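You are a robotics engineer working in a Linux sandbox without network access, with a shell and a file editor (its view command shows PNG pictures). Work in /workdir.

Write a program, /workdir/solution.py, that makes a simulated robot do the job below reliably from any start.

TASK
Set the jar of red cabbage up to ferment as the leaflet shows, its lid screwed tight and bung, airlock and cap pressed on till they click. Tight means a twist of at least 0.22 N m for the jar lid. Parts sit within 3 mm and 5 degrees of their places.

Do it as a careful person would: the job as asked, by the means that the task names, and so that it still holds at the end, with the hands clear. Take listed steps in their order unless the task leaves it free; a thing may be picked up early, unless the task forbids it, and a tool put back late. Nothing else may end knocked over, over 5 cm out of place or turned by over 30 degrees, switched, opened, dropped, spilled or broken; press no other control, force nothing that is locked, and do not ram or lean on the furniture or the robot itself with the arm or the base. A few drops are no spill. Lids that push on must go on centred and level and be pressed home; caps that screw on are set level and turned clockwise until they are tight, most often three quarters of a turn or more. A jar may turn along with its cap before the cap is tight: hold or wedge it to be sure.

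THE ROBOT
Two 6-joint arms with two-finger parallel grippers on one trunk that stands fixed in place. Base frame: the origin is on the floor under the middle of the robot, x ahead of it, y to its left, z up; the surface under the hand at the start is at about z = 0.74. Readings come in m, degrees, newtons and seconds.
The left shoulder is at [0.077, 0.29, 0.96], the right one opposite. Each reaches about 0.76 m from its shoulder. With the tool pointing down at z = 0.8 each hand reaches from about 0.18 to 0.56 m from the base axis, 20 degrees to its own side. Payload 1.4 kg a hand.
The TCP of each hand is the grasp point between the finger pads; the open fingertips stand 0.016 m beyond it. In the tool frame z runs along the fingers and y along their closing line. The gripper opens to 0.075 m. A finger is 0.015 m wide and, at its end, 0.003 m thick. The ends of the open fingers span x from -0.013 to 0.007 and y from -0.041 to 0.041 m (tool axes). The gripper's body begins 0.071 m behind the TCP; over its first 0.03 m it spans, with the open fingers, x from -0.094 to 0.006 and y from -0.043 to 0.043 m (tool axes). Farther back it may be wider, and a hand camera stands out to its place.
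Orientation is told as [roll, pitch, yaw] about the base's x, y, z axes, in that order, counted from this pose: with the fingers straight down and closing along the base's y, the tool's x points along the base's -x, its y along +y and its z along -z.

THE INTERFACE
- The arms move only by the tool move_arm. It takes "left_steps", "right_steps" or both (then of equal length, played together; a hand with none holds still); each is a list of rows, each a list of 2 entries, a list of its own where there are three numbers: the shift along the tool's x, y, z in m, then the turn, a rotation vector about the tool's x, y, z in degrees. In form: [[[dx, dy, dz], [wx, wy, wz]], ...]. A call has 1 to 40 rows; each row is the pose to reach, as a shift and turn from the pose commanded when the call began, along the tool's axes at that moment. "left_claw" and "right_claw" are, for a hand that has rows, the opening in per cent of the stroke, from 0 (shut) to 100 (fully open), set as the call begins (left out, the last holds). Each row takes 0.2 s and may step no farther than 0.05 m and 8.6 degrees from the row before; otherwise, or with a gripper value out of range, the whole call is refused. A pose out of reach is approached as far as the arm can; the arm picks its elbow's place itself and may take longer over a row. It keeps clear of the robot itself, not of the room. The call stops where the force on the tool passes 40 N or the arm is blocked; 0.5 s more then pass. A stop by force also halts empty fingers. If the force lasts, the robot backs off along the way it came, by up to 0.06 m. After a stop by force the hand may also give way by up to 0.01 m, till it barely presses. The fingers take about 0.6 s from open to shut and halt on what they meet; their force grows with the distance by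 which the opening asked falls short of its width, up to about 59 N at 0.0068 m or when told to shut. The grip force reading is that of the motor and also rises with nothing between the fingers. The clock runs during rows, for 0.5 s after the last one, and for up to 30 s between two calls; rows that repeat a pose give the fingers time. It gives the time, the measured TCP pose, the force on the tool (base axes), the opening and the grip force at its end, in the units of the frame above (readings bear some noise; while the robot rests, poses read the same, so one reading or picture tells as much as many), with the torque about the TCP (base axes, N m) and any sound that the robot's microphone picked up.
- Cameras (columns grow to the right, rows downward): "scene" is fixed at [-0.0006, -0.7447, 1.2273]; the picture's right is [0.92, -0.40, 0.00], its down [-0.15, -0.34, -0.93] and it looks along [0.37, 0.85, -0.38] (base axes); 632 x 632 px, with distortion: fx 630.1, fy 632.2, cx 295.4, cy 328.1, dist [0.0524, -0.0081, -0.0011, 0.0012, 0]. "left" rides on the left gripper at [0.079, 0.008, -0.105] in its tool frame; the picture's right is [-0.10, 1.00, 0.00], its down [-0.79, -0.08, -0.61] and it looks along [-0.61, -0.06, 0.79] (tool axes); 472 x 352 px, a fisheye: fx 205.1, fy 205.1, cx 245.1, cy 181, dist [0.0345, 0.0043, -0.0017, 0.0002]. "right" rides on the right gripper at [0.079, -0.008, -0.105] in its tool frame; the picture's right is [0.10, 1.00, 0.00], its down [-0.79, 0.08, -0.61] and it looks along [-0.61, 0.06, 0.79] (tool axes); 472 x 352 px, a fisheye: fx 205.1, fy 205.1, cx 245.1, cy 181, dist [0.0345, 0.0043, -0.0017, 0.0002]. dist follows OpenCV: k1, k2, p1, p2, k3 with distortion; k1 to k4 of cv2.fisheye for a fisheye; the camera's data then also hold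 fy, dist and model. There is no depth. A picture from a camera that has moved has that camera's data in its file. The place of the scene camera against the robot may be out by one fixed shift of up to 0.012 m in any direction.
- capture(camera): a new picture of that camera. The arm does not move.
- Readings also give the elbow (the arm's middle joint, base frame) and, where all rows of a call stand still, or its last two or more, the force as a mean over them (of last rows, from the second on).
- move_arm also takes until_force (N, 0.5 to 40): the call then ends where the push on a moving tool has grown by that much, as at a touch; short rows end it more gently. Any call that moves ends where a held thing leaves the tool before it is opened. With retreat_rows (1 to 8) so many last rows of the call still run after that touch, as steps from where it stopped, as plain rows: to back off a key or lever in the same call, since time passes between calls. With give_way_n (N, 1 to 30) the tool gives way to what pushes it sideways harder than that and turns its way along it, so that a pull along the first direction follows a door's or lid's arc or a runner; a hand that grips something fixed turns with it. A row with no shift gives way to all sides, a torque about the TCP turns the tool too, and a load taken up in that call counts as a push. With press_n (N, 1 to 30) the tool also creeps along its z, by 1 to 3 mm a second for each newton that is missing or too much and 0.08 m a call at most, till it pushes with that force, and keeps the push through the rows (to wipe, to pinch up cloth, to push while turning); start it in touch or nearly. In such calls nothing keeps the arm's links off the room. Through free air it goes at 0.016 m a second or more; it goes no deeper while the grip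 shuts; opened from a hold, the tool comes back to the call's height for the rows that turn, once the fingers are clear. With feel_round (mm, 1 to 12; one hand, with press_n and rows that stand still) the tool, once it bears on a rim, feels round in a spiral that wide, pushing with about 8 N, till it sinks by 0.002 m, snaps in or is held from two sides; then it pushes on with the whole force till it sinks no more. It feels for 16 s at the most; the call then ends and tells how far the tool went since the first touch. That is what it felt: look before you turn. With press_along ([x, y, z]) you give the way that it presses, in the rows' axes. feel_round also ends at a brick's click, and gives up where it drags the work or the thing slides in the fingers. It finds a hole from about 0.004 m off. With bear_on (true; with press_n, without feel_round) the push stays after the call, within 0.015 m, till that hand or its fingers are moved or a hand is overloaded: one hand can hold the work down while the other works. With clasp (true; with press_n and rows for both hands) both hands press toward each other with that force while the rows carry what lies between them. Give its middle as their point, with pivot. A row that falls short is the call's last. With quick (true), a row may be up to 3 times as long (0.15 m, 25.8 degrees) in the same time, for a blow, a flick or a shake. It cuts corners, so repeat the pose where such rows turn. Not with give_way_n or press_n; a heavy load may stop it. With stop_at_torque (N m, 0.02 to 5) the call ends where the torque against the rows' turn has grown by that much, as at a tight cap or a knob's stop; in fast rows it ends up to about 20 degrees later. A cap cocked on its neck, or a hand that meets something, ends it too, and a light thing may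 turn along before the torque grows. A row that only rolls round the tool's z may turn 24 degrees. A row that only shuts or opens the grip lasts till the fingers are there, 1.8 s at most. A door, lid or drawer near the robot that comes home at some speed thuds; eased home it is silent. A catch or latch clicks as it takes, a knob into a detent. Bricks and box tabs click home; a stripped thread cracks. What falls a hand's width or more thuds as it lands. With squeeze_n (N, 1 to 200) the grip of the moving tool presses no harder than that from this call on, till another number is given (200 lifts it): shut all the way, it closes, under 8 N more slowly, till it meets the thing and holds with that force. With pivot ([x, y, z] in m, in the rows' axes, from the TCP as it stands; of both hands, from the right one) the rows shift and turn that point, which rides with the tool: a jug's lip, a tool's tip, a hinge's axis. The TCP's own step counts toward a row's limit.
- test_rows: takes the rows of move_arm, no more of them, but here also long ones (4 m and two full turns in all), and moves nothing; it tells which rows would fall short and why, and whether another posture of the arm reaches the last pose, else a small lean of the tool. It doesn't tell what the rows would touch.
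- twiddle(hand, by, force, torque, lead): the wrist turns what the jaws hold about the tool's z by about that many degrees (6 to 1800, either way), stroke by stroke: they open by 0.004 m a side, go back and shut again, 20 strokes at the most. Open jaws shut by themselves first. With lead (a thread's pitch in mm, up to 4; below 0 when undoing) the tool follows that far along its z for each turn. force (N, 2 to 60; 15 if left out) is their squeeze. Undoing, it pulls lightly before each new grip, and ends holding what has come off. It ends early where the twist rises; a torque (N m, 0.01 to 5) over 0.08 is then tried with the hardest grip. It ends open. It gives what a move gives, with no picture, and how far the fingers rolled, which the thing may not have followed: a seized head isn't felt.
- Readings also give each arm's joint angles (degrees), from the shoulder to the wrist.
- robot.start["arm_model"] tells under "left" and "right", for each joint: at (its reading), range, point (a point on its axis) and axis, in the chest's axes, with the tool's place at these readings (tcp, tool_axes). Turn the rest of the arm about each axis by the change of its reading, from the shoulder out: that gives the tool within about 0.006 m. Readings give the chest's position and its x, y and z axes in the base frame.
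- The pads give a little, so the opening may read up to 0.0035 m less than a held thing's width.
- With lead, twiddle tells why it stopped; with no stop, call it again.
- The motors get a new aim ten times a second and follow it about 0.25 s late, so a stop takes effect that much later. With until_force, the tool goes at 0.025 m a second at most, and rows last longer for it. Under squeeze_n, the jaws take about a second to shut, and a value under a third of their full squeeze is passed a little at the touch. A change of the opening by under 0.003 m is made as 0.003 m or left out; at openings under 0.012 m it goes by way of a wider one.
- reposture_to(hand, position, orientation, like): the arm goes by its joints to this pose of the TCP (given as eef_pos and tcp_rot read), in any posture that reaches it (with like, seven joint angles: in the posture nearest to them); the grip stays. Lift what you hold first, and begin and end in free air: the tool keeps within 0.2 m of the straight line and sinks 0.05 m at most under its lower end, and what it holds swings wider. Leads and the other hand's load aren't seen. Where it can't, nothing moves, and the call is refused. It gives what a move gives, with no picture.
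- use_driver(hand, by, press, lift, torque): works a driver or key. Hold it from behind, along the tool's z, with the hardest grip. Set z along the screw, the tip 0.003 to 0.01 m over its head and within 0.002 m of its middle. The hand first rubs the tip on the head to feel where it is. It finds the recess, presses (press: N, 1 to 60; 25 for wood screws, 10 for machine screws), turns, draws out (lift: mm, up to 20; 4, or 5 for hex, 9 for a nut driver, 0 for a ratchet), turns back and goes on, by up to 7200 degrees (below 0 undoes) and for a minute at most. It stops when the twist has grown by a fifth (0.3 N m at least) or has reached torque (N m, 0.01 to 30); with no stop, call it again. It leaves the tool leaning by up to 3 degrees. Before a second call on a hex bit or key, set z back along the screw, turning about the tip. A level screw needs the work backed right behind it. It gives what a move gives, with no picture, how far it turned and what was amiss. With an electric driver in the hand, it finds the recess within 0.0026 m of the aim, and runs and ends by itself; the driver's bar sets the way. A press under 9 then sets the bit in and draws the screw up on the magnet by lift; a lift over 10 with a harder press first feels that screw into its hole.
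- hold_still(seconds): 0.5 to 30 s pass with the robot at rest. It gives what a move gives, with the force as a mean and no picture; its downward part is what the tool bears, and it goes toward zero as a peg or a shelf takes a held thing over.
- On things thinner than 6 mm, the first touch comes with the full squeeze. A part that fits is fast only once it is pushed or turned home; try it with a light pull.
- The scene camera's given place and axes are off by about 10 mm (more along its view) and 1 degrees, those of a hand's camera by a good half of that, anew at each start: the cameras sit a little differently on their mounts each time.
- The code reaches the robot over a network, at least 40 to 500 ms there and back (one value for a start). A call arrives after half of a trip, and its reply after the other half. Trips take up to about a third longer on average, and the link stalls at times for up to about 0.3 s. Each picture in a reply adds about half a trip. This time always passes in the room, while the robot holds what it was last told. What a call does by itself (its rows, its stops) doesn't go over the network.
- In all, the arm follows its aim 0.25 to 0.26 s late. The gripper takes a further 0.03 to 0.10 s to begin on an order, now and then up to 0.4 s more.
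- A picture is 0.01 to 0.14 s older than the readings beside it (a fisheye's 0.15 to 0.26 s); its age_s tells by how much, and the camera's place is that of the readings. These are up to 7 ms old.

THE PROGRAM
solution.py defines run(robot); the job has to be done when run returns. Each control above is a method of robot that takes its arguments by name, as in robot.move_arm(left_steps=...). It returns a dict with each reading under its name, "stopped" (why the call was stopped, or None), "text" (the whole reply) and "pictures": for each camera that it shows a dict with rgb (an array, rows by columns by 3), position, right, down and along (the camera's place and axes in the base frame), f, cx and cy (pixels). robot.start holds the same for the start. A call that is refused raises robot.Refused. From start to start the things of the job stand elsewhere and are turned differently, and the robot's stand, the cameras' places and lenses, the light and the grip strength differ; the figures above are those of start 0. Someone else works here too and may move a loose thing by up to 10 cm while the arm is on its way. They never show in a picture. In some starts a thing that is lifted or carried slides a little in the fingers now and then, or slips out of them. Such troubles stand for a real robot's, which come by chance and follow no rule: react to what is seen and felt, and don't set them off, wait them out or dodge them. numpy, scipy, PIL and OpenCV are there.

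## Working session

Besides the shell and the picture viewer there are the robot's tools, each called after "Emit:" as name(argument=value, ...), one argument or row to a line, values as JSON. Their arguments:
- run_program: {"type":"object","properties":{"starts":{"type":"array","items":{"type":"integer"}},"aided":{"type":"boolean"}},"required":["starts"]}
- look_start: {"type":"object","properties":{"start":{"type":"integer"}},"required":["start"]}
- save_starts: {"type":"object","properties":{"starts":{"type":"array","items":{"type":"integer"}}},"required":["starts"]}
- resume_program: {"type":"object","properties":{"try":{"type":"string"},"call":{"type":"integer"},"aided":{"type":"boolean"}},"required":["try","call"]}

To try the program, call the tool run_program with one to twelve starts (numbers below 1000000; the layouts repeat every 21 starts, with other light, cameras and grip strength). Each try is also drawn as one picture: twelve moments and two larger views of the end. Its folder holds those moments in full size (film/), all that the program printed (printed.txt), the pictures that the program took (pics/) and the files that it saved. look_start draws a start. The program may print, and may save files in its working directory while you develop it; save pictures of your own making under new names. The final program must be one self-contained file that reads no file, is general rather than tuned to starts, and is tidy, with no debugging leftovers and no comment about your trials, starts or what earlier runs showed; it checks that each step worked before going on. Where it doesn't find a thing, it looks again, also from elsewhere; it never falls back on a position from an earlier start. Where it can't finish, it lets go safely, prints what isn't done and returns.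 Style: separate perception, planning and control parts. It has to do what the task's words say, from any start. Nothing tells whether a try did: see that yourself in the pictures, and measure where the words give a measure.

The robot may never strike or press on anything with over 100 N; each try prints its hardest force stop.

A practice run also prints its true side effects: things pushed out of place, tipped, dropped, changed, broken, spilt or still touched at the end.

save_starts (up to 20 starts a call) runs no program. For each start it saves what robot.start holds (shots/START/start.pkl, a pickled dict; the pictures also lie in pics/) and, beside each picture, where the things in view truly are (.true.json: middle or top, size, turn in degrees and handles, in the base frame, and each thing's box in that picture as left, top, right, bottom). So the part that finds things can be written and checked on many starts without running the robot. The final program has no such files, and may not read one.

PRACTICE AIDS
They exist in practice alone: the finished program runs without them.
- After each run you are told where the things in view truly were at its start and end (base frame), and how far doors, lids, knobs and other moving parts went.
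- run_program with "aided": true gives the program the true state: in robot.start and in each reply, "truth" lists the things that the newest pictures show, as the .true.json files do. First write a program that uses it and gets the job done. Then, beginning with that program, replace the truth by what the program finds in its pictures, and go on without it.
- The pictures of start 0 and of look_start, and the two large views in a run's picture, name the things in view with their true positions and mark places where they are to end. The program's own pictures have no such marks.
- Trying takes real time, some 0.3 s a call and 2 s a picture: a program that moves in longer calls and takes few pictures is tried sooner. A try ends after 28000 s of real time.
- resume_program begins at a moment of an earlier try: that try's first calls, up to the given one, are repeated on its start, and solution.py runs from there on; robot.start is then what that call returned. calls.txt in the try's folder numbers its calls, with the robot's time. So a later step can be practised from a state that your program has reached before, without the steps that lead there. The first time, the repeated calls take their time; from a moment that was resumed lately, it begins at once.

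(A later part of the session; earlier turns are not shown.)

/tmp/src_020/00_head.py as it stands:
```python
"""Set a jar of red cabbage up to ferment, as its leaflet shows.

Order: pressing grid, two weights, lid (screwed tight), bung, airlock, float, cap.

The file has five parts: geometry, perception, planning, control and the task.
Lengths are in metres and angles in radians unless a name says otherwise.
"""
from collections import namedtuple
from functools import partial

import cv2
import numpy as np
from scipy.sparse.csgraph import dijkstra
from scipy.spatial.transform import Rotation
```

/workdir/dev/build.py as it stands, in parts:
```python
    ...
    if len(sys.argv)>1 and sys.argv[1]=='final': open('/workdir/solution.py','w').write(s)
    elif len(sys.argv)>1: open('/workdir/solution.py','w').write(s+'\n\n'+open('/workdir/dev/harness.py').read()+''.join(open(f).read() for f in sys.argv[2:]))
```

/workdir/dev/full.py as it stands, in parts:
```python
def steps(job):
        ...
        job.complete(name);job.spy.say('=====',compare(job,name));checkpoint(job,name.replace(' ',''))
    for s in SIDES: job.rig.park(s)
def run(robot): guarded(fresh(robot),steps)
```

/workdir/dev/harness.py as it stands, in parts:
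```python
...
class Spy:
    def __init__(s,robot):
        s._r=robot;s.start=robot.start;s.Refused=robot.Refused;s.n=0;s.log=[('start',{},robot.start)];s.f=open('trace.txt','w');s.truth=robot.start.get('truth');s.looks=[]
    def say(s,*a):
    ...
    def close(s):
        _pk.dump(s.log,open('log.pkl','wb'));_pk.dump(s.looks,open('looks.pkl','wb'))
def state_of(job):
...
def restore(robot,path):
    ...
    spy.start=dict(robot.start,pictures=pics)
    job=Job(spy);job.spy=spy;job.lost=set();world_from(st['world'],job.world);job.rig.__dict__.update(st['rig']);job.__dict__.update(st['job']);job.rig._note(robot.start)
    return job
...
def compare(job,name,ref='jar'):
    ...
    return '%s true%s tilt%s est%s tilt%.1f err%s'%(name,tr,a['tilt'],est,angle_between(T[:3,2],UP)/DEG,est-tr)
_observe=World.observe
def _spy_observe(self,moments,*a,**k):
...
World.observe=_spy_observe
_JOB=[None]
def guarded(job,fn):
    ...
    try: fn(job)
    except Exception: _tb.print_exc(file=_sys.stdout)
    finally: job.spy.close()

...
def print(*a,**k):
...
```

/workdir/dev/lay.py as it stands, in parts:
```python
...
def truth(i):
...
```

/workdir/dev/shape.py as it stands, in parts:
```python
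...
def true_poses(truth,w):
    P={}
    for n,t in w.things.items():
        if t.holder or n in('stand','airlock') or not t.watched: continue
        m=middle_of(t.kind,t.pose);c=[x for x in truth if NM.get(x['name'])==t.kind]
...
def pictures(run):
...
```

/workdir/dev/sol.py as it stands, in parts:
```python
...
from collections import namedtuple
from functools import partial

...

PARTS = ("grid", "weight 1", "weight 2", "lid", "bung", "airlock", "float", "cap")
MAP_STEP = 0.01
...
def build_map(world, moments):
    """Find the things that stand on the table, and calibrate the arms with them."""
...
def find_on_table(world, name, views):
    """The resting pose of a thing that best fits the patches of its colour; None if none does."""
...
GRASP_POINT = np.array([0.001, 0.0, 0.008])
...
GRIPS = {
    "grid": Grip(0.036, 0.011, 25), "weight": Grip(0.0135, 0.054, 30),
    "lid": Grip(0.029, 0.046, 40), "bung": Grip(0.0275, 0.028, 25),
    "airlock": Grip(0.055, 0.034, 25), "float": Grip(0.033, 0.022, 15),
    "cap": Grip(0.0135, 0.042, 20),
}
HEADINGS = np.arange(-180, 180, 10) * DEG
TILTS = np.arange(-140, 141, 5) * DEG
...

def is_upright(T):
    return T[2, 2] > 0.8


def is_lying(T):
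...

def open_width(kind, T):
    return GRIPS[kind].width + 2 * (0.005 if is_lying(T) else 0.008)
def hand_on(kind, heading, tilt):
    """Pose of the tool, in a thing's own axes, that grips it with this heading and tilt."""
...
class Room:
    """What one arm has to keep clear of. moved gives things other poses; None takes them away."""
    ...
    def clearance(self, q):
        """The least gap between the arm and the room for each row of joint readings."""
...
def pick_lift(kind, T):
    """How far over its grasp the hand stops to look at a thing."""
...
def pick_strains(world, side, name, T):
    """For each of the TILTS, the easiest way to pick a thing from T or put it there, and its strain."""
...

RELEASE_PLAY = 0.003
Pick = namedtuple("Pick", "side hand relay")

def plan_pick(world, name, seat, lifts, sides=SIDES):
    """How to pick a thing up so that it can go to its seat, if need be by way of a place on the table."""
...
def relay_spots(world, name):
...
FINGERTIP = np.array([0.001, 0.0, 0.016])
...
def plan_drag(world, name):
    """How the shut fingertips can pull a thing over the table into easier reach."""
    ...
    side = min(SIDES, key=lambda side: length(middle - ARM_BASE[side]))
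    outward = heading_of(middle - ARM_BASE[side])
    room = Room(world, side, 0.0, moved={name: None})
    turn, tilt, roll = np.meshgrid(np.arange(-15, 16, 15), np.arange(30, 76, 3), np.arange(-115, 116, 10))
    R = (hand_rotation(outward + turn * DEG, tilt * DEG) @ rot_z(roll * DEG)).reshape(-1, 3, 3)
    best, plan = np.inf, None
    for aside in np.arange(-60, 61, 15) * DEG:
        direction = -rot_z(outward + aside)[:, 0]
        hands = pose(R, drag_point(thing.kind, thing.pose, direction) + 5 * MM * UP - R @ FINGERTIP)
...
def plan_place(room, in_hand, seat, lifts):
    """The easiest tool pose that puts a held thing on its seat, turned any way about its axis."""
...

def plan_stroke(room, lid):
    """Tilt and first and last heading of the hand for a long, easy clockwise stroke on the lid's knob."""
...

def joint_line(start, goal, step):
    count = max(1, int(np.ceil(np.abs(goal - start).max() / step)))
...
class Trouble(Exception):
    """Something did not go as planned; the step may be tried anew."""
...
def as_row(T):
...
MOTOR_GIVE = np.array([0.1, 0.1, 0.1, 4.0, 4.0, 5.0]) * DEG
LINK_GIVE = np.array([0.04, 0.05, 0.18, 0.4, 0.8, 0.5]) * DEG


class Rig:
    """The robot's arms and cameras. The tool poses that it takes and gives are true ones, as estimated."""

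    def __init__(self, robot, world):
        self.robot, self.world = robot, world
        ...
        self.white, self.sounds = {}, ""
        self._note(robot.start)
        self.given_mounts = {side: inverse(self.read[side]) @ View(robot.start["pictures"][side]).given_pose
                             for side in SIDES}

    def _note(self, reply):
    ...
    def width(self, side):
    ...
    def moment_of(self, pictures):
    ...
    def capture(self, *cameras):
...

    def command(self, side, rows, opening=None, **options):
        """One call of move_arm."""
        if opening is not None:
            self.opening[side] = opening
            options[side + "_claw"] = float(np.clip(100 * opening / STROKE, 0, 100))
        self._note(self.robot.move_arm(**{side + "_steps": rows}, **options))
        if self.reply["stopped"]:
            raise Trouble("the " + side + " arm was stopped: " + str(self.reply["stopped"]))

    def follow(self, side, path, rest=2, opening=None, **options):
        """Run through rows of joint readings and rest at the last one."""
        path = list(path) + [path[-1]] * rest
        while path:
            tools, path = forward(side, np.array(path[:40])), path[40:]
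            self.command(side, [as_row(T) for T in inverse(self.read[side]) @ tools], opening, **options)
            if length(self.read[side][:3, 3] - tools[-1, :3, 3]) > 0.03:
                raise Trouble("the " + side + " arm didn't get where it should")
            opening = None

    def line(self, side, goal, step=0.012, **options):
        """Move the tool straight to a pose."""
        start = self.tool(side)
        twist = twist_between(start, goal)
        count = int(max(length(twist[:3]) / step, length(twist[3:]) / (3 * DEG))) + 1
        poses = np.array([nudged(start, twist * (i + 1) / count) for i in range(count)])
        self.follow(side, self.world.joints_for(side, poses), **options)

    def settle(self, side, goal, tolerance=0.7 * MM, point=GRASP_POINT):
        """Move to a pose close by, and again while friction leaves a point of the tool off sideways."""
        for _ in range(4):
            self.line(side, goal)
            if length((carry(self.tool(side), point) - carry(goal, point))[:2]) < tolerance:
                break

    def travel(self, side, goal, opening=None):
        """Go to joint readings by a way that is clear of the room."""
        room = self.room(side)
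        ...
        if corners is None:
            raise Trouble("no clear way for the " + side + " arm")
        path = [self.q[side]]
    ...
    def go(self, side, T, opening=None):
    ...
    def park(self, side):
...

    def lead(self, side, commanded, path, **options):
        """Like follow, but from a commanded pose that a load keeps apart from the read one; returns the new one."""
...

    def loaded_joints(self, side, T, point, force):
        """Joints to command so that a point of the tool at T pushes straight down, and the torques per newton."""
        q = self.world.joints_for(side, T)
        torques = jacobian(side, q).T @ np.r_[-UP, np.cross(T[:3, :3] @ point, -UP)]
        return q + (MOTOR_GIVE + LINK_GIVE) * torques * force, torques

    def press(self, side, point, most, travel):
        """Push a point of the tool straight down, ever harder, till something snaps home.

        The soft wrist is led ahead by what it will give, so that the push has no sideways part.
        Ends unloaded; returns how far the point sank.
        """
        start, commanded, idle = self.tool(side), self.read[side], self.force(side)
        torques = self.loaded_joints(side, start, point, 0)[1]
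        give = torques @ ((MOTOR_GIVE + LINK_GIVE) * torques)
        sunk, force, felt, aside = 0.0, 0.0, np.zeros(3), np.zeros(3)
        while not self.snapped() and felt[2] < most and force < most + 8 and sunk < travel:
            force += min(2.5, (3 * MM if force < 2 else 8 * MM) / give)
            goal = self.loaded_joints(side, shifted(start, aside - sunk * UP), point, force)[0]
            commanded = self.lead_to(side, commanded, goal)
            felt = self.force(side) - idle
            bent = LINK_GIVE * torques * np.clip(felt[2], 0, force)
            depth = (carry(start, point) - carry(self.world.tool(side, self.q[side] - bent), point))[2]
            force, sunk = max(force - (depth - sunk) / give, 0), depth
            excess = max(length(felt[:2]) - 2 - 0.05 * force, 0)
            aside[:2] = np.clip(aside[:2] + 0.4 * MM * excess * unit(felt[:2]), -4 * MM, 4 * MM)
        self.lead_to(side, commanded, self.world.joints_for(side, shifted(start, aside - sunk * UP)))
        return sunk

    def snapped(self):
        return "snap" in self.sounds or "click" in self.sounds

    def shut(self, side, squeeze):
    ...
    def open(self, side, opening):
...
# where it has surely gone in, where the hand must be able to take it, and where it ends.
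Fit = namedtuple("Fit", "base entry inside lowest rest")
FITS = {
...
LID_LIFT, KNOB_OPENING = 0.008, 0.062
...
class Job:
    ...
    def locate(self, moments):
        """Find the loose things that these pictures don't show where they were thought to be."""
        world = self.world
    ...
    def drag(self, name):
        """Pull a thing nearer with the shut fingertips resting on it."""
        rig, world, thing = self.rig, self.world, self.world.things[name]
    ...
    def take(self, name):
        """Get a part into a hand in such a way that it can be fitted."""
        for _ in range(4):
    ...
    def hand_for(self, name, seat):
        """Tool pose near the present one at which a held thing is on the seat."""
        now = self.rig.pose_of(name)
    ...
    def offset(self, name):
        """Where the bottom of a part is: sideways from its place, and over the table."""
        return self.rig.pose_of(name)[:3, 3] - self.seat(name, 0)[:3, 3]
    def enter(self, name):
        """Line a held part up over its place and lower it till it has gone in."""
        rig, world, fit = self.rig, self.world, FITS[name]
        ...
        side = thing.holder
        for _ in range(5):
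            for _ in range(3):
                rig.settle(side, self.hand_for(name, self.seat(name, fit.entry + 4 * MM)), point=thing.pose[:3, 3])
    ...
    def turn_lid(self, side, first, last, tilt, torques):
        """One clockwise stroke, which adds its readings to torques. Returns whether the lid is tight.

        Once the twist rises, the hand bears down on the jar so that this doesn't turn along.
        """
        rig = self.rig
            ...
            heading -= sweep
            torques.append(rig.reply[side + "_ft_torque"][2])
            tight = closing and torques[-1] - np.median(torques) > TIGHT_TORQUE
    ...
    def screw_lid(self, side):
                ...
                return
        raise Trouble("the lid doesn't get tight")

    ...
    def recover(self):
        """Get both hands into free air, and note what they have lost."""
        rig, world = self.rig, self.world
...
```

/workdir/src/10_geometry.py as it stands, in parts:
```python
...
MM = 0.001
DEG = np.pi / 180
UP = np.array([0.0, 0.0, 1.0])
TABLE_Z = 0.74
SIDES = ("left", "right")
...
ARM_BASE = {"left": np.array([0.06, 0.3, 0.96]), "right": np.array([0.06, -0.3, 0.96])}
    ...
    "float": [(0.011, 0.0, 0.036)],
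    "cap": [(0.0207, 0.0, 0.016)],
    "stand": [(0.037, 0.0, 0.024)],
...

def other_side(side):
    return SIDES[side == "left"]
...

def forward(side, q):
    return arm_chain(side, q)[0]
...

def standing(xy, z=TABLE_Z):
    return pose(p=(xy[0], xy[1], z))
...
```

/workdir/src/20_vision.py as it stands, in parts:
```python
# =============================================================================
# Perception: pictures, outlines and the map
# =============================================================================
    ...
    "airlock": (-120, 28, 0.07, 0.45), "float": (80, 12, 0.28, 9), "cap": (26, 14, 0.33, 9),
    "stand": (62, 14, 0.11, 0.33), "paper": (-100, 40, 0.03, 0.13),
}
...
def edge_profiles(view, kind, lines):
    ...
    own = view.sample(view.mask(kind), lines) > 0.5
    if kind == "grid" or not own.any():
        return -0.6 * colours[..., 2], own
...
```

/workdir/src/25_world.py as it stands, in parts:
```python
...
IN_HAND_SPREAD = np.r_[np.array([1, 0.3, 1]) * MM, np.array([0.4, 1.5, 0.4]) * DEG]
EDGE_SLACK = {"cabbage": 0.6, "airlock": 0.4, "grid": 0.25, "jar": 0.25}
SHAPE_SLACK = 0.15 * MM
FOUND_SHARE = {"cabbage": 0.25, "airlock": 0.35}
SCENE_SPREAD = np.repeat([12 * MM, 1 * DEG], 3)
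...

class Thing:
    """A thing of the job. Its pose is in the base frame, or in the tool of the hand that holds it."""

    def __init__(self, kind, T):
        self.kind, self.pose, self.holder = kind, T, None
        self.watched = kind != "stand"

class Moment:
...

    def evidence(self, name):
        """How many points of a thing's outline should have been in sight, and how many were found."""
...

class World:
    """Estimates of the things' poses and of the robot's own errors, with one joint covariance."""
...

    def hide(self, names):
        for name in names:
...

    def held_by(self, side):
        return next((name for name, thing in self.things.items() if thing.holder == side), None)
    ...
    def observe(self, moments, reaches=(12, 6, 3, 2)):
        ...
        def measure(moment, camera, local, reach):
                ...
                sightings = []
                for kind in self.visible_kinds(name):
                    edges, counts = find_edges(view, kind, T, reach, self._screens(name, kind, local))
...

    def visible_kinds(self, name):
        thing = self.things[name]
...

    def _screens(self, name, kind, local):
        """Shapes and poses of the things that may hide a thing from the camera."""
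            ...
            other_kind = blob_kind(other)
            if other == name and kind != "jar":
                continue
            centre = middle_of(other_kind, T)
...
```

```bash
cd /workdir && python3 - <<'EOF'
def sub(f,a,b,n=1):
    s=open(f).read();assert s.count(a)>=1,(f,a);open(f,'w').write(s.replace(a,b) if n==0 else s.replace(a,b,n))
def cut(f,a,b,new):
    s=open(f).read();i=s.index(a);j=s.index(b,i) if b else len(s);open(f,'w').write(s[:i]+new+s[j:])
g='src/10_geometry.py';v='src/20_vision.py';w='src/25_world.py';p='src/30_planning.py';c='src/40_control.py'
sub(g,'''    "cap": [''','''    "sunk float": [(0.011, 0.0, 0.036)],
    "cap": [''')
sub(g,'''def forward(side, q):''','''def load_torques(side, q, point, force):
    """Joint torques with which a point of the tool exerts a force."""
    return jacobian(side, q).T @ np.r_[force, np.cross(forward(side, q)[:3, :3] @ point, force)]


def forward(side, q):''')
sub(g,'''def other_side(side):''','''def outward(side, T):
    """The level direction from an arm's base to a pose."""
    return unit((T[:3, 3] - ARM_BASE[side]) * [1, 1, 0])


def other_side(side):''')
s=open(g).read().replace('OUTWARD','MIRROR');open(g,'w').write(s)
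sub(v,'''"paper": (-100, 40, 0.03, 0.13),''','''"paper": (-100, 40, 0.03, 0.13), "sunk float": (112, 32, 0.04, 0.25),''')
sub(v,'''    if kind == "grid" or not own.any():''','''    if kind == "sunk float":
        return 0.4 * np.log((colours[..., 2] + 0.01) / (colours[..., 1] + 0.01)), own
    if kind == "grid" or not own.any():''')
sub(w,'''    """A thing of the job. Its pose is in the base frame, or in the tool of the hand that holds it."""
''','''    """A thing of the job. Its pose is in the base frame, or in the tool of the hand that holds it.

    looks names the outlines by which it is measured in pictures.
    """
''')
sub(w,'''        self.watched = kind != "stand"''','''        self.looks = {"jar": ("cabbage", "jar"), "stand": ()}.get(kind, (kind,))''')
cut(w,'    def hide(self','    def held_by','''    def set_looks(self, name, *looks):
        self.things[name].looks = looks

''')
cut(w,'    def visible_kinds','    def _screens','''    def refind_in_hand(self, name, view):
        """Start a held thing's pose anew from the slide in the fingers that best fits a picture."""
        thing = self.things[name]
        back = inverse(self.mounts[thing.holder])
        shifts = np.arange(-18, 19, 4.5) * MM
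        options = [nudged(thing.pose, np.array([x, 0, z, 0, pitch * DEG, 0]))
                   for x in shifts for z in shifts for pitch in (0, -15, 15)]
        best = max(options, key=lambda T: find_edges(view, thing.kind, back @ T, 5)[1][1])
        self.put(name, best, 4 * IN_HAND_SPREAD * [1, 0.25, 1, 0.25, 1, 0.25], thing.holder)

''')
sub(w,'self.visible_kinds(name)','self.things[name].looks')
sub(w,'''            if other == name and kind != "jar":
                continue''','''            if (other == name and kind != "jar") or (kind == "sunk float" and other == "airlock"):
                continue''')
cut(w,'    def evidence(self','class World','''    def shares(self, name, cameras=SIDES):
        """For each outline of a thing: its kind, how many of its points were in sight and how many were found."""
        return [(kind, *counts) for (camera, other, kind), counts in self.counts.items()
                if other == name and camera in cameras]

    def shows(self, name, cameras=SIDES):
        return any(found >= max(15, FOUND_SHARE.get(kind, 0.45) * expected)
                   for kind, expected, found in self.shares(name, cameras))

    def misses(self, name):
        """Whether the pictures should have shown a thing well, and don't."""
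        expected, found = np.sum([(0, 0)] + [share[1:] for share in self.shares(name)], 0)
        return expected > 60 and found < 0.1 * expected


''')
sub(w,'{"cabbage": 0.25, "airlock": 0.35}','{"cabbage": 0.25, "airlock": 0.3, "sunk float": 0.3}')
sub(w,'"airlock": 0.4, "grid"','"airlock": 0.4, "sunk float": 0.4, "grid"')
# planning
cut(p,'def plan_stroke','def joint_line','''def plan_press(world, name):
    """The arm and the tool pose that grip a fitted part as steeply as can be, to press on it hard."""
    options = [(strain + 3 * tilt ** 2, side, hand) for side in SIDES
               for tilt, hand, strain in zip(TILTS, *pick_strains(world, side, name, world.things[name].pose))]
    cost, side, hand = min(options, key=lambda option: option[0])
    return Pick(side, hand, None) if np.isfinite(cost) else None


Stroke = namedtuple("Stroke", "side tilt first last")


def plan_stroke(world, lid):
    """A long, easy clockwise stroke on the knob of the lid at this pose, from a first to a last heading."""
    best, plan = 0.0, None
    tilts = np.arange(0, 66, 5) * DEG
    for side in SIDES:
        headings = heading_of(outward(side, lid)) + np.arange(-90, 91, 5) * DEG
        room = Room(world, side, KNOB_OPENING, moved={"lid": lid})
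        for tilt, row in zip(tilts, room.strain(lid @ hand_on("lid", headings, tilts[:, None]), (0, 0.016))):
            for count in range(4, 26):
                worst = np.lib.stride_tricks.sliding_window_view(row, count + 1).max(1)
                merit = count / (1 + worst.min() + tilt ** 2) ** 2
                if merit > best:
                    best, plan = merit, Stroke(side, tilt, headings[worst.argmin() + count], headings[worst.argmin()])
    return plan


def plan_view(room, point, across, below):
    """A tool pose from which the hand's camera sees a point from close by, at right angles to across.

    The picture is also to show the jar's near side, down to so far below the point.
    """
    distance, heading, dip, bearing = np.meshgrid((0.17, 0.21, 0.26, 0.32, 0.4), HEADINGS,
                                                  np.array([5, 20, 35]) * DEG, np.array([10, 22, 34]) * DEG)
    sight = hand_rotation(heading, np.pi / 2 - dip)[..., 2]
    R = hand_rotation(heading, np.pi / 2 - dip - bearing)
    options = pose(R, point - distance[..., None] * sight - R @ room.world.mounts[room.side][:3, 3])
    lowest_dip = np.arctan2(distance * np.sin(dip) + below, distance * np.cos(dip) - radius_of("jar"))
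    room.margin = 0.03
    cost = (room.strain(options) + 6 * distance + 2 * (dip - 20 * DEG) ** 2 + 2 * np.cos(heading - across) ** 2
            + (lowest_dip - dip - bearing > 6 * DEG))
    return options.reshape(-1, 4, 4)[cost.argmin()] if np.isfinite(cost.min()) else None


''')
sub(p,'''    outward = heading_of(middle - ARM_BASE[side])
''','''    heading = heading_of(middle - ARM_BASE[side])
''')
sub(p,'hand_rotation(outward + turn','hand_rotation(heading + turn');sub(p,'-rot_z(outward + aside)','-rot_z(heading + aside)')
sub(p,'RELEASE_PLAY = 0.003\n','RELEASE_PLAY, KNOB_OPENING = 0.003, 0.062\n')
# control
sub(c,'''LINK_GIVE = np.array([0.04, 0.05, 0.18, 0.4, 0.8, 0.5]) * DEG
''','''LINK_GIVE = np.array([0.04, 0.05, 0.18, 0.4, 0.8, 0.5]) * DEG

# The arm counts as blocked once its command leads it by 0.1 m. A push that leans a little outward
# bends the wrist less, so that more force is to be had within that lead.
LONGEST_LEAD = 0.093
PRESS_LEAN = 0.12
''')
sub(c,'''        self._note(robot.start)
''','''        self._note(robot.start)
        self.aim = dict(self.read)
''')
cut(c,'    def command(self','    def line(self','''    def command(self, side, rows, opening=None, **options):
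        """One call of move_arm."""
        if opening is not None:
            self.opening[side] = opening
            options[side + "_claw"] = float(np.clip(100 * opening / STROKE, 0, 100))
        try:
            self._note(self.robot.move_arm(**{side + "_steps": rows}, **options))
        except self.robot.Refused as refusal:
            raise Trouble(f"a move of the {side} arm was refused: {refusal}") from refusal
        if self.reply["stopped"]:
            self.aim[side] = self.read[side]
            raise Trouble(f"the {side} arm was stopped: {self.reply['stopped']}")

    def lead(self, side, path, rest=2, opening=None):
        """Command rows of joint readings and rest at the last one, even if a load holds the arm back."""
        tools = forward(side, np.array(list(path) + [path[-1]] * rest))
        for chunk in np.array_split(tools, -(-len(tools) // 40)):
            self.command(side, [as_row(T) for T in inverse(self.aim[side]) @ chunk], opening)
            self.aim[side], opening = chunk[-1], None

    def way_to(self, side, goal):
        return list(joint_line(solve_joints(side, self.aim[side]), goal, 3 * DEG))

    def relax(self, side):
        """Stop pushing on anything."""
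        self.lead(side, self.way_to(side, self.q[side]))

    def follow(self, side, path, **options):
        """Run through rows of joint readings in free air. Later moves make up for how the arm trails."""
        self.lead(side, path, **options)
        lag = twist_between(self.aim[side], self.read[side])
        self.aim[side] = nudged(self.aim[side], lag / 2 if length(lag[:3]) < 8 * MM else lag)
        if length(lag[:3]) > 0.03:
            raise Trouble(f"the {side} arm didn't get where it should")

''')
sub(c,'tolerance=0.7 * MM, point','tolerance=0.6 * MM, point');sub(c,'''        for _ in range(4):
            self.line(side, goal)''','''        for _ in range(5):
            self.line(side, goal)''')
sub(c,'''"no clear way for the " + side + " arm"''','''f"no clear way for the {side} arm"''')
cut(c,'    def lead(self, side, commanded','    def snapped','''    def loaded_joints(self, side, T, point, force):
        """Joints to command so that a point of the tool at T exerts a force."""
        q = self.world.joints_for(side, T)
        return q + (MOTOR_GIVE + LINK_GIVE) * load_torques(side, q, point, force)

    def press(self, side, point, most, travel):
        """Push a point of the tool down, ever harder, till something snaps home.

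        The soft joints are led ahead by what they will give. Ends unloaded; returns the force reached.
        """
        start, idle = self.tool(side), self.force(side)
        way = PRESS_LEAN * outward(side, start) - UP
        torques = load_torques(side, self.q[side], point, way)
        give = load_torques(side, self.q[side], point, -UP) @ ((MOTOR_GIVE + LINK_GIVE) * torques)
        sunk, force, felt, trim = 0.0, 0.0, np.zeros(3), np.zeros(3)
        while not self.snapped() and felt[2] < most and force < most + 8 and sunk < travel:
            force += min(2.5, (3 * MM if force < 2 else 6 * MM) / max(give, 1e-4))
            goal = self.loaded_joints(side, shifted(start, -sunk * UP), point, force * way + trim)
            if length((forward(side, goal) - self.read[side])[:3, 3]) > LONGEST_LEAD:
                break
            self.lead(side, self.way_to(side, goal))
            felt = self.force(side) - idle
            bent = LINK_GIVE * torques * np.clip(felt[2], 0, force)
            depth = (carry(start, point) - carry(self.world.tool(side, self.q[side] - bent), point))[2]
            force, sunk = max(force - (depth - sunk) / max(give, 5e-4), 0), depth
            aside = felt + felt[2] * way
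            if felt[2] > 3 and length(aside) > 1:
                trim = np.clip(trim + 0.4 * (aside - unit(aside)), -6, 6)
        self.lead(side, self.way_to(side, self.world.joints_for(side, shifted(start, -sunk * UP))))
        return felt[2]

''')
EOF
cat > src/50_task.py <<'EOF'
# =============================================================================
# The task
# =============================================================================

# Poses to survey the table from, for the left arm: bearing and distance from its base, height, twist, tilt.
SURVEY_POSES = np.array([(-35, 0.22, 1.03, -30, 0), (-25, 0.30, 1.04, 0, 10), (-10, 0.40, 1.05, 35, 25),
                         (10, 0.28, 1.03, -40, 8), (30, 0.22, 1.03, 0, 5)])
# What is added to them from one search to the next, so that each looks from elsewhere.
SURVEY_CHANGES = np.array([(0, 0, 0, 0, 0), (-8, 0.05, 0.02, 15, 5), (12, 0.08, 0.03, -20, 15),
                           (-12, 0.0, 0.0, -25, -12)])

# What each part goes onto, and heights of its bottom over the table: where it first meets that,
# where it has surely gone in, where the hand must be able to take it, and where it ends.
Fit = namedtuple("Fit", "base entry inside lowest rest")
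FITS = {
    "grid": Fit("jar", 0.150, 0.140, 0.100, 0.100),
    "weight 1": Fit("grid", 0.146, 0.136, 0.134, 0.104),
    "weight 2": Fit("grid", 0.146, 0.136, 0.134, 0.120),
    "lid": Fit("jar", 0.150, 0.1465, 0.1385, 0.1385),
    "bung": Fit("lid", 0.1715, 0.1685, 0.157, 0.157),
    "airlock": Fit("bung", 0.187, 0.181, 0.165, 0.165),
    "float": Fit("airlock", 0.245, 0.235, 0.226, 0.198),
    "cap": Fit("airlock", 0.245, 0.241, 0.232, 0.232),
}
PUSH_FITS = ("bung", "airlock", "cap")
STANDOFF = 0.022
ATTEMPTS = 5
DRAG_FORCE, HARDEST_PUSH = 2.5, 32
THREAD_PITCH, THREAD_TURN = 0.004, 720 * DEG
CLOSING_TORQUE, TIGHT_TORQUE = 0.12, 0.37
LID_LIFT = 0.008


def survey_joints(side, bearing, distance, height, twist, tilt):
    bearing, twist = MIRROR[side] * bearing * DEG, MIRROR[side] * twist * DEG
    place = np.r_[ARM_BASE[side][:2] + distance * np.array([np.cos(bearing), np.sin(bearing)]), height]
    return solve_joints(side, pose(hand_rotation(bearing + twist, tilt * DEG), place))


def is_gripped(kind, width):
    return 0.75 * GRIPS[kind].width - 2 * MM < width < GRIPS[kind].width + 3 * MM


class Job:
    def __init__(self, robot):
        self.world = World()
        self.rig = Rig(robot, self.world)
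        self.first = self.rig.moment_of({side: robot.start["pictures"][side] for side in SIDES})
        self.stack, self.fastened, self.lost = ["jar"], set(), set()
        self.cameras, self.searches = SIDES, 0

    # ---- looking

    def scan(self):
        """Pictures of the table from several poses of each free hand."""
        rig, moments = self.rig, []
        free = [side for side in SIDES if self.world.held_by(side) is None]
        for side in free[::-1][:len(free) - 1]:
            rig.park(side)
        for side in free:
            for values in SURVEY_POSES + SURVEY_CHANGES[self.searches % len(SURVEY_CHANGES)]:
                q = survey_joints(side, *values)
                if joint_room(q) > 0 and rig.room(side).clearance(q)[0] > 0.02:
                    rig.travel(side, q, STROKE)
                    moments.append(rig.capture(side))
            rig.park(side)
        self.searches += 1
        return moments

    def survey(self):
        rig, world = self.rig, self.world
        moments = [self.first] + self.scan()
        for side in SIDES:
            views = [moment.views[side] for moment in moments if side in moment.views]
            world.mounts[side] = calibrate_mount(views, rig.width(side), rig.given_mounts[side])
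        build_map(world, moments)
        self.locate(moments)

    def loose_things(self):
        """The things that should be standing or lying on the table."""
        taken = self.stack[1:] + [self.world.held_by(side) for side in SIDES]
        return [name for name in ("jar",) + PARTS if name not in taken]

    def locate(self, moments):
        """Find the loose things that these pictures don't show where they were thought to be."""
        world = self.world
        views = [view for moment in moments for view in moment.views.values()]
        for name in self.loose_things():
            if sum(moment.shows(name) for moment in moments) < 2:
                T = find_on_table(world, name, views)
                if T is not None and name == "jar" and name in world.things:
                    world.slide(self.stack, 10 * MM, (T - world.things[name].pose)[:3, 3] * [1, 1, 0])
                elif T is not None:
                    world.put(name, T, spread_on_table(T, 10))
        world.observe(moments)
        self.lost = {name for name in self.loose_things() if not any(moment.shows(name) for moment in moments)}

    def find(self, name):
        """Search the table for a thing if it has been lost from sight."""
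        if name in self.lost:
            moments = self.scan()
            self.world.observe(moments)
            self.locate(moments)
        if name in self.lost:
            raise Trouble(f"the {name} can't be found")

    def look(self, *cameras):
        """Take pictures and refine the estimates, allowing for a slide of what the hands hold."""
        world = self.world
        moment = self.rig.capture(*(cameras or self.cameras))
        held = {side: world.held_by(side) for side in moment.views if world.held_by(side)}
        for name in held.values():
            world.loosen(name, IN_HAND_SPREAD / 2, GRIPS[name.split()[0]].height)
        world.observe([moment])
        for side, name in held.items():
            if not moment.shows(name, [side]):
                world.refind_in_hand(name, moment.views[side])
                world.observe([moment])
        self.lost.update(name for name in self.loose_things()[1:] if moment.misses(name))
        return moment

    def sight(self, name, deviation, *cameras):
        """Look, and make sure that a thing is about where it was thought to be."""
        group = self.stack if name in self.stack else [name]
        self.world.slide(group, deviation)
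        moment = self.look(*cameras)
        self.lost.discard(group[0])
        if not any(moment.shows(member) for member in group):
            self.lost.add(group[0])
            raise Trouble(f"the {group[0]} isn't where it was")

    def post_observer(self, side, name):
        """Have the other hand's camera watch a part's place from the side, if it can."""
        rig, other, fit = self.rig, other_side(side), FITS[name]
        rig.opening[other] = STROKE
        view = plan_view(rig.room(other), self.seat(name, fit.entry)[:3, 3],
                         heading_of(rig.tool(side)[:3, 1]) + np.pi / 2, 0 if name in PARTS[4:] else fit.entry)
        self.cameras = (side,)
        if view is not None:
            rig.go(other, view, STROKE)
            self.cameras = SIDES

    # ---- picking up

    def seat(self, name, height):
        base = self.world.things[FITS[name].base]
        return standing(carry(base.pose, UP * height_of(base.kind)), TABLE_Z + height)

    def lifts(self, name):
        fit = FITS[name]
        return np.linspace(0, fit.entry + STANDOFF - fit.lowest, 3)

    def grasp(self, name, side, hand):
        """Close in on a thing by sight and shut the fingers on it."""
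        rig, world = self.rig, self.world
        thing = world.things[name]
        grip = GRIPS[thing.kind]
        hold = inverse(thing.pose) @ hand
        lift = UP * pick_lift(thing.kind, thing.pose)
        rig.park(other_side(side))
        rig.go(side, shifted(hand, lift), open_width(thing.kind, thing.pose))
        self.sight(name, 4 * MM, side)
        rig.line(side, shifted(thing.pose @ hold, lift / 3))
        self.sight(name, 0.0, side)
        rig.settle(side, thing.pose @ hold, 1.2 * MM)
        if not is_gripped(thing.kind, rig.shut(side, grip.squeeze)):
            raise Trouble(f"the fingers missed the {name}")
        world.grip(name, side, rig.q, grip.height)

    def drag(self, name):
        """Pull a thing nearer with the shut fingertips resting on it."""
        rig, world, thing = self.rig, self.world, self.world.things[name]
        plan = plan_drag(world, name)
        if plan is None:
            raise Trouble(f"the {name} is out of reach")
        side, expected = plan.side, thing.pose[:3, 3]
        rig.park(other_side(side))
        rig.go(side, shifted(plan.hand, 0.03 * UP), 0.0)
        self.sight(name, 4 * MM, side)
        hand = shifted(plan.hand, thing.pose[:3, 3] - expected)
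        rig.settle(side, shifted(hand, 5 * MM * UP), 1.5 * MM, FINGERTIP)
        shifts = np.r_[np.zeros(3), np.linspace(0, 1, 12)][:, None] * plan.shift
        rig.lead(side, [rig.loaded_joints(side, shifted(hand, shift), FINGERTIP, -DRAG_FORCE * UP) for shift in shifts])
        rig.lead(side, rig.way_to(side, world.joints_for(side, shifted(hand, plan.shift + 0.03 * UP))))
        world.put(name, shifted(thing.pose, plan.shift), spread_on_table(thing.pose, 10))
        self.sight(name, 0.0, side)

    def take(self, name):
        """Get a part into a hand in such a way that it can be fitted."""
        for _ in range(4):
            thing = self.world.things[name]
            plan = plan_pick(self.world, name, self.seat(name, FITS[name].lowest), self.lifts(name))
            if plan is None:
                self.drag(name)
                continue
            lift = pick_lift(thing.kind, thing.pose)
            self.grasp(name, plan.side, plan.hand)
            self.withdraw(plan.side, lift)
            self.look(plan.side)
            if plan.relay is None:
                return
            self.put_down(name, plan.relay)
        raise Trouble(f"the {name} can't be gripped in a useful way")

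    # ---- carrying and putting down

    def hand_for(self, name, seat):
        """Tool pose near the present one at which a held thing is on the seat."""
        now = self.rig.pose_of(name)
        return pose(swing(now[:3, 2], seat[:3, 2]) @ now[:3, :3], seat[:3, 3]) @ inverse(self.world.things[name].pose)

    def hover(self, name, seat, lifts):
        """The easiest tool pose that has a held thing over a seat, by the last of the lifts."""
        thing = self.world.things[name]
        hand = plan_place(self.rig.room(thing.holder, laden=False), thing.pose, seat, lifts)
        if hand is None:
            raise Trouble(f"the {name} can't be brought there as it is held")
        return shifted(hand, UP * lifts[-1])

    def carry_to(self, name, hand):
        thing = self.world.things[name]
        self.rig.go(thing.holder, hand)
        self.world.loosen(name, 2 * IN_HAND_SPREAD, GRIPS[thing.kind].height)

    def release(self, name, deviations, rest=None):
        thing = self.world.things[name]
        side = thing.holder
        self.world.let_go(name, self.rig.q, deviations, rest)
        self.rig.open(side, GRIPS[thing.kind].width + 2 * RELEASE_PLAY)

    def withdraw(self, side, height=0.04):
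        self.rig.line(side, shifted(self.rig.tool(side), UP * height))

    def put_down(self, name, spot):
        rig, thing = self.rig, self.world.things[name]
        side = thing.holder
        self.carry_to(name, self.hover(name, spot, (0, 0.04)))
        self.look(side)
        rig.line(side, self.hand_for(name, shifted(spot, 5 * MM * UP)))
        rig.line(side, self.hand_for(name, shifted(spot, -1 * MM * UP)))
        self.release(name, spread_on_table(spot, 3), spot)
        self.withdraw(side, pick_lift(thing.kind, spot))
        self.sight(name, 0.0, side)

    def bring(self, name):
        """Carry a part over the jar, stopping short of it to see that it is still there."""
        rig, side = self.rig, self.world.things[name].holder
        hand = self.hover(name, self.seat(name, FITS[name].lowest), self.lifts(name))
        short = shifted(hand, 0.04 * UP - 0.07 * outward(side, hand))
        self.carry_to(name, short if np.isfinite(rig.room(side).strain(short)) else hand)
        self.sight("jar", 4 * MM, side)
        self.carry_to(name, self.hover(name, self.seat(name, FITS[name].lowest), self.lifts(name)))
        self.post_observer(side, name)
        self.sight("jar", 2 * MM)

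    # ---- fitting

    def offset(self, name):
        """Where the bottom of a part is: sideways from its place, and over the table."""
        return self.rig.pose_of(name)[:3, 3] - self.seat(name, 0)[:3, 3]

    def line_up(self, name, height):
        thing = self.world.things[name]
        for _ in range(3):
            self.rig.settle(thing.holder, self.hand_for(name, self.seat(name, height)), point=thing.pose[:3, 3])
            self.look()
            if length(self.offset(name)[:2]) < 0.9 * MM:
                break

    def is_in(self, name):
        self.look()
        return self.offset(name)[2] < (FITS[name].entry + FITS[name].inside) / 2 + 0.3 * MM

    def enter(self, name):
        """Line a held part up over its place and lower it till it has gone in."""
        rig, fit, thing = self.rig, FITS[name], self.world.things[name]
        rig.sounds = ""
        for _ in range(5):
            self.line_up(name, fit.entry + 4 * MM)
            rig.line(thing.holder, self.hand_for(name, self.seat(name, fit.inside - 1.5 * MM)), step=3 * MM)
            if self.is_in(name):
                return
            if name in PUSH_FITS:
                rig.press(thing.holder, thing.pose[:3, 3], 3, self.offset(name)[2] - fit.inside + 1 * MM)
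                if self.is_in(name):
                    return
            self.withdraw(thing.holder, 6 * MM)
            self.world.loosen(name, IN_HAND_SPREAD, GRIPS[thing.kind].height)
        raise Trouble(f"the {name} doesn't go in")

    def lower(self, name):
        """Take a part that has gone in as far down as the fingers have room, and centre it there."""
        rig, fit = self.rig, FITS[name]
        thing = self.world.things[name]
        room = rig.room(thing.holder, laden=False)
        room.opening = GRIPS[thing.kind].width + 2 * RELEASE_PLAY
        heights = np.arange(self.offset(name)[2], fit.rest + 1.5 * MM, -1 * MM)
        hands = np.array([self.hand_for(name, self.seat(name, height)) for height in heights])
        q = self.world.joints_for(thing.holder, hands)
        free = ((room.clearance(q) > 2 * MM) & (joint_room(q) > 0)) | (heights > fit.lowest - 1.5 * MM)
        hand = hands[np.cumprod(free).sum() - 1]
        rig.line(thing.holder, hand, step=6 * MM)
        rig.settle(thing.holder, hand, point=middle_of(thing.kind, thing.pose))

    def leave(self, name, height):
        """Let go of a part that stays on the jar at this height, and take the hand away."""
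        world, fit = self.world, FITS[name]
        side = world.things[name].holder
        self.release(name, spread(1, 1, 1))
        world.attach(name, fit.base, height, spread(0.5, 1, 0.5))
        if name not in self.stack:
            self.stack.append(name)
        self.withdraw(side, max(0.04, fit.entry - fit.lowest))

    def press_home(self, name):
        """Press a held part down till it clicks or the arm can do no more, and let go of it."""
        rig, thing, rest = self.rig, self.world.things[name], FITS[name].rest
        force = 0.0
        try:
            rig.shut(thing.holder, 40)
            force = rig.press(thing.holder, thing.pose[:3, 3], HARDEST_PUSH, self.offset(name)[2] - rest + 5 * MM)
        finally:
            if rig.snapped() or force >= HARDEST_PUSH:
                self.fastened.add(name)
            self.leave(name, rest if name in self.fastened else max(self.offset(name)[2], rest))

    def press_again(self, name):
        plan = plan_press(self.world, name)
        if plan is None:
            raise Trouble(f"the {name} can't be gripped again")
        self.grasp(name, plan.side, plan.hand)
        self.rig.sounds = ""
        self.press_home(name)
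        self.post_observer(plan.side, name)
        if name not in self.fastened:
            raise Trouble(f"the {name} didn't click")

    # ---- the lid

    def on_knob(self, heading, tilt, rise=0.0):
        lid = self.world.things["lid"].pose
        return standing(lid[:2, 3], lid[2, 3] + rise) @ hand_on("lid", heading, tilt)

    def turn_lid(self, stroke, torques):
        """One clockwise stroke, which adds its readings to torques. Returns whether the lid is tight.

        Once the twist rises, the hand bears down on the jar so that this doesn't turn along.
        """
        rig, (side, tilt, first, last) = self.rig, stroke
        heading, twist = first, 0.0

        def rise(heading):
            return THREAD_PITCH * (heading - first) / (2 * np.pi)

        while heading > last + 1 * DEG and twist < TIGHT_TORQUE:
            closing = twist > CLOSING_TORQUE
            sweep = min(heading - last, (15 if not closing else 3 if twist < 0.3 else 2) * DEG)
            path = [rig.loaded_joints(side, self.on_knob(a, tilt, rise(a)), GRASP_POINT, -UP * (12 if closing else 3))
                    for a in np.linspace(heading, heading - sweep, 4)]
            rig.lead(side, rig.way_to(side, path[0]) + path[1:])
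            heading -= sweep
            torques.append(rig.reply[side + "_ft_torque"][2])
            twist = min(torques[-1] - np.median(torques), np.inf if closing else TIGHT_TORQUE - 0.01)
        tight = twist >= TIGHT_TORQUE
        unloaded = self.on_knob(heading + 3 * DEG * tight, tilt, rise(heading))
        rig.lead(side, rig.way_to(side, self.world.joints_for(side, unloaded)))
        rig.open(side, KNOB_OPENING)
        self.world.slide(["lid"], 0.0, UP * rise(heading))
        return tight

    def screw_lid(self):
        rig, world = self.rig, self.world
        stroke = plan_stroke(world, self.seat("lid", FITS["lid"].rest))
        if stroke is None:
            raise Trouble("no hand can turn the lid")
        side, tilt, first, last = stroke
        rig.park(other_side(side))
        rig.go(side, self.on_knob(first, tilt, 0.03), KNOB_OPENING)
        self.sight("lid", 4 * MM, side)
        rig.line(side, self.on_knob(first, tilt, LID_LIFT))
        torques = [0.0] * 3
        for _ in range(int(1.4 * THREAD_TURN / (first - last)) + 2):
            world.loosen("lid", spread(0.1, 1.5, 0.1))
            self.sight("lid", 2 * MM, side)
            rig.settle(side, self.on_knob(first, tilt), 1.2 * MM)
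            if not is_gripped("lid", rig.shut(side, GRIPS["lid"].squeeze)):
                raise Trouble("the fingers missed the lid's knob")
            if self.turn_lid(stroke, torques):
                self.fastened.add("lid")
                self.withdraw(side)
                return self.post_observer(side, "lid")
            self.withdraw(side, LID_LIFT)
            headings = np.linspace(last, first, int((first - last) / (6 * DEG)) + 2)
            rig.follow(side, world.joints_for(side, self.on_knob(headings, tilt, LID_LIFT)))
        raise Trouble("the lid doesn't get tight")

    # ---- the steps

    def check(self, name):
        """Make sure by eye that a part sits on the jar, low enough and level."""
        world, fit = self.world, FITS[name]
        if name == "float":
            world.set_looks(name, "sunk float")
        world.slide(self.stack, 2 * MM)
        world.attach(name, fit.base, fit.rest, spread(0.5 if name in self.fastened else 1.5, 3, 2))
        seen = self.look().shows(name)
        high, tilt = self.offset(name)[2] - fit.rest, angle_between(world.things[name].pose[:3, 2], UP)
        if seen and (high > 3 * MM or tilt > 5 * DEG):
            self.fastened.discard(name)
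            raise Trouble(f"the {name} sits {high / MM:.0f} mm high and {tilt / DEG:.0f} degrees askew")
        if not seen and name not in self.fastened:
            moments = self.scan()
            T = find_on_table(world, name, [view for moment in moments for view in moment.views.values()])
            if T is not None:
                self.stack.remove(name)
                world.put(name, T, spread_on_table(T, 10))
                world.set_looks(name, world.things[name].kind)
                raise Trouble(f"the {name} has fallen off the jar")
        world.attach(name, fit.base, fit.rest, spread(0.3 if name in self.fastened else 1.0, 0.5, 0.3))
        if name in ("weight 2", "float"):
            for hidden in ("grid", "weight 1", "weight 2", name):
                world.set_looks(hidden)

    def fit(self, name):
        """Do what is left to do for one part."""
        self.find("jar")
        if name not in self.stack:
            self.find(name)
            if self.world.things[name].holder is None:
                self.take(name)
            self.bring(name)
            self.enter(name)
            if name in PUSH_FITS:
                self.press_home(name)
            elif name == "lid":
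                self.leave(name, FITS[name].inside)
            else:
                self.lower(name)
                self.leave(name, FITS[name].rest)
        if name == "lid" and name not in self.fastened:
            self.screw_lid()
        if name in PUSH_FITS and name not in self.fastened:
            self.press_again(name)
        self.check(name)

    def recover(self):
        """Get both hands into free air, and note what they have lost."""
        rig, world = self.rig, self.world
        for side in SIDES:
            with suppress(Trouble):
                rig.relax(side)
                name = world.held_by(side)
                if name and not is_gripped(world.things[name].kind, rig.width(side)):
                    world.let_go(name, rig.q, spread(1, 1, 1), standing((0, 0)))
                    self.lost.add(name)
                if world.held_by(side) is None and rig.opening[side] == 0:
                    rig.open(side, min(rig.width(side) + 0.016, STROKE))
                if rig.room(side).clearance(rig.q[side])[0] < 0.03:
                    self.withdraw(side, 0.05)

    def complete(self, name):
        for _ in range(ATTEMPTS):
            try:
                return self.fit(name)
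            except Trouble as trouble:
                print(f"Fitting the {name}: {trouble}.")
                self.recover()
        raise Trouble(f"the {name} could not be fitted")

    def finish(self):
        """Put down what the hands still hold and take them away from the work."""
        rig, world = self.rig, self.world
        for side in SIDES:
            name = world.held_by(side)
            for spot in relay_spots(world, name) if name else ():
                with suppress(Trouble):
                    self.put_down(name, spot)
                if world.held_by(side) is None:
                    break
        for side in SIDES + SIDES:
            with suppress(Trouble):
                rig.park(side)


def run(robot):
    job, left = Job(robot), list(PARTS)
    try:
        job.survey()
        while left:
            job.complete(left[0])
            left.pop(0)
    except Trouble as trouble:
        print(f"Giving up, as {trouble}. Not fitted: {', '.join(left)}.")
    job.finish()
EOF
python3 - <<'EOF'
def sub(f,a,b,n=1):
    s=open(f).read();assert s.count(a)>=1,(f,a);open(f,'w').write(s.replace(a,b) if n==0 else s.replace(a,b,n))
sub('/workdir/src/00_head.py','from functools','from contextlib import suppress\nfrom functools')
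sub('/workdir/src/25_world.py','class Thing:','''def spread_on_table(T, across):
    """Standard deviations of the pose T of a thing that rests on the table; lying, it may be turned."""
    return spread(across, 0.3, 0.3, 1.5 * across if is_lying(T) else 0.01)


class Thing:''')
p='/workdir/src/30_planning.py';s=open(p).read();i=s.index('def is_upright');j=s.index('def open_width');blk=s[i:j];open(p,'w').write(s[:i]+s[j:])
sub('/workdir/src/10_geometry.py','def standing(',blk+'def standing(')
h='/workdir/dev/harness.py'
s=open(h).read();i=s.index('_observe=World.observe');j=s.index('_JOB=[None]')
s=s[:i]+'''_DEPTH=[0]
def _wrap(name):
    fn=getattr(World,name)
    def f(self,*a,**k):
        job=_JOB[0]
        if job is not None and not _DEPTH[0]: job.spy.events.append((name,job.spy.n,_pk.loads(_pk.dumps((a,k)))))
        _DEPTH[0]+=1
        try: return fn(self,*a,**k)
        finally: _DEPTH[0]-=1
    setattr(World,name,f)
for _n in('put','loosen','grip','let_go','attach','slide','set_looks'): _wrap(_n)
_capture=Rig.capture
def _spy_capture(self,*c):
    m=_capture(self,*c);m.n=self.robot.n;m.white=dict(self.white);return m
Rig.capture=_spy_capture
_observe=World.observe
def _spy_observe(self,moments,*a,**k):
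    job=_JOB[0]
    if job is not None: job.spy.events.append(('observe',job.spy.n,[dict(n=getattr(m,'n',0),q=m.q,cams=list(m.views),white=getattr(m,'white',dict(job.rig.white))) for m in moments]))
    if job is None or len(moments)>1: return _observe(self,moments,*a,**k)
    before=state_of(job)['world'];r=_observe(self,moments,*a,**k);m=moments[0]
    job.spy.looks.append(dict(n=job.spy.n,q=m.q,cams=list(m.views),white=dict(job.rig.white),before=before,after=state_of(job)['world']))
    job.spy.say('   seen',' '.join('%s.%s:%d/%d'%(c[0],n.replace('weight ','w') if k!='cabbage' else 'cab',v[1],v[0]) for (c,n,k),v in m.counts.items() if v[0]>15))
    for n,t in self.things.items():
        if t.holder: job.spy.say('   held',compare(job,n),'inhand',carry(t.pose,UP*GRIPS[t.kind].height)*1000,'sd',self.doubt(n)[:3]*1000)
    if _sys._getframe(2).f_code.co_name=='check': job.spy.say('   check',compare(job,job.stack[-1]),m.shares(job.stack[-1]))
    return r
World.observe=_spy_observe
def _tell(cls,name):
    fn=getattr(cls,name)
    def f(self,*a,**k):
        if _JOB[0] is not None: _JOB[0].spy.say('--',name,*[x for x in a if isinstance(x,str)])
        return fn(self,*a,**k)
    setattr(cls,name,f)
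for _n in('scan','drag','put_down','press_again','grasp','bring','enter','press_home','screw_lid','recover'): _tell(Job,_n)
_tell(World,'refind_in_hand')
'''+s[j:]
s=s.replace("s.looks=[]","s.looks=[];s.events=[]").replace("_pk.dump(s.looks,open('looks.pkl','wb'))","_pk.dump(s.looks,open('looks.pkl','wb'));_pk.dump(s.events,open('events.pkl','wb'))")
s=s.replace("job.rig._note(robot.start)","job.rig._note(robot.start);job.rig.aim=dict(job.rig.read)")
s=s.replace("    except Exception: _tb.print_exc(file=_sys.stdout)","    except Trouble as t: print('GAVE UP',t);job.finish()\n    except Exception: _tb.print_exc(limit=-3,file=_sys.stdout)")
open(h,'w').write(s)
for f in('full','res'): sub(f'/workdir/dev/{f}.py',"    for s in SIDES: job.rig.park(s)","    job.finish()")
for f in('ov','zoom','relook','shape','feat'):
    f=f'/workdir/dev/{f}.py';s=open(f).read();import re
    s=re.sub(r'w\.visible_kinds\((\w+)\)',r'w.things[\1].looks',s).replace('not t.watched','not t.looks');open(f,'w').write(s)
EOF
python3 dev/build.py dev dev/full.py && python3 -m pyflakes dev/sol.py; python3 dev/t_plan.py 5
```

```text
5 gri l35|wei l30|wei l30|lid l35|bun r50|air DRAG None|flo l45|cap l40 2.1s
python3.13: No module named pyflakes
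```

```bash
cd /workdir && python3 - <<'EOF'
import sys
sys.path.insert(0,'dev')
from lay import truth
import numpy as np,cv2
for i in (5,26):
    print([(t['name'],t['centre'][:2],t['yaw']) for t in truth(i)])
for i in range(21):
    T={t['name']:t for t in truth(i)}
    a,s=T['airlock'],T.get('airlock stand')
    print(i,a['centre'][:2],a['yaw'],s and (round(np.hypot(*(np.array(a['centre'])-s['centre'])[:2]),3),s['yaw']),end=' | ')
im=cv2.imread('shots/5/pics/000_scene.png');cv2.imwrite('pics/m.png',cv2.resize(im[200:520,180:560],None,fx=2.5,fy=2.5,interpolation=cv2.INTER_CUBIC))
EOF
```

```text
[('pickling jar', [0.554, 0.067], -150.0), ('pressing grid', [0.43, 0.221], -107.0), ('pickle weight', [0.578, 0.206], -27.0), ('pickle weight', [0.395, 0.098], -40.0), ('airlock float', [0.456, -0.154], -88.0), ('jar lid', [0.526, 0.43], -150.0), ('rubber bung', [0.481, -0.315], 139.0), ('airlock', [0.629, -0.088], -40.0), ('airlock cap', [0.422, -0.018], -106.0), ('airlock stand', [0.575, -0.13], -90.0)]
[('pickling jar', [0.554, 0.067], -150.0), ('pressing grid', [0.43, 0.221], -107.0), ('pickle weight', [0.578, 0.206], -27.0), ('pickle weight', [0.395, 0.098], -40.0), ('airlock float', [0.456, -0.154], -88.0), ('jar lid', [0.526, 0.43], -150.0), ('rubber bung', [0.481, -0.315], 139.0), ('airlock', [0.629, -0.088], -40.0), ('airlock cap', [0.422, -0.018], -106.0), ('airlock stand', [0.575, -0.13], -90.0)]
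0 [0.37, 0.044] -75.0 (np.float64(0.162), -90.0) | 1 [0.464, -0.254] -158.0 (np.float64(0.088), -135.0) | 2 [0.512, 0.225] 66.0 (np.float64(0.355), -90.0) | 3 [0.48, -0.275] -25.0 (np.float64(0.161), -135.0) | 4 [0.584, -0.394] -68.0 (np.float64(0.164), -90.0) | 5 [0.629, -0.088] -40.0 (np.float64(0.068), -90.0) | 6 [0.454, -0.044] 110.0 (np.float64(0.218), -90.0) | 7 [0.427, -0.212] 23.0 (np.float64(0.103), -90.0) | 8 [0.389, -0.011] -84.0 (np.float64(0.217), -90.0) | 9 [0.437, 0.015] -108.0 (np.float64(0.129), -90.0) | 10 [0.536, -0.345] -98.0 (np.float64(0.121), -90.0) | 11 [0.355, 0.016] -63.0 (np.float64(0.176), -90.0) | 12 [0.645, -0.011] 97.0 None | 13 [0.509, -0.184] 152.0 (np.float64(0.128), -135.0) | 14 [0.376, -0.026] 67.0 (np.float64(0.225), -90.0) | 15 [0.369, 0.066] -171.0 (np.float64(0.143), -90.0) | 16 [0.533, -0.273] 105.0 (np.float64(0.198), -90.0) | 17 [0.496, 0.033] -153.0 (np.float64(0.21), -135.0) | 18 [0.48, -0.198] 146.0 (np.float64(0.126), -90.0) | 19 [0.375, -0.139] 113.0 None | 20 [0.497, -0.106] -51.0 (np.float64(0.11), -50.0) | 
```

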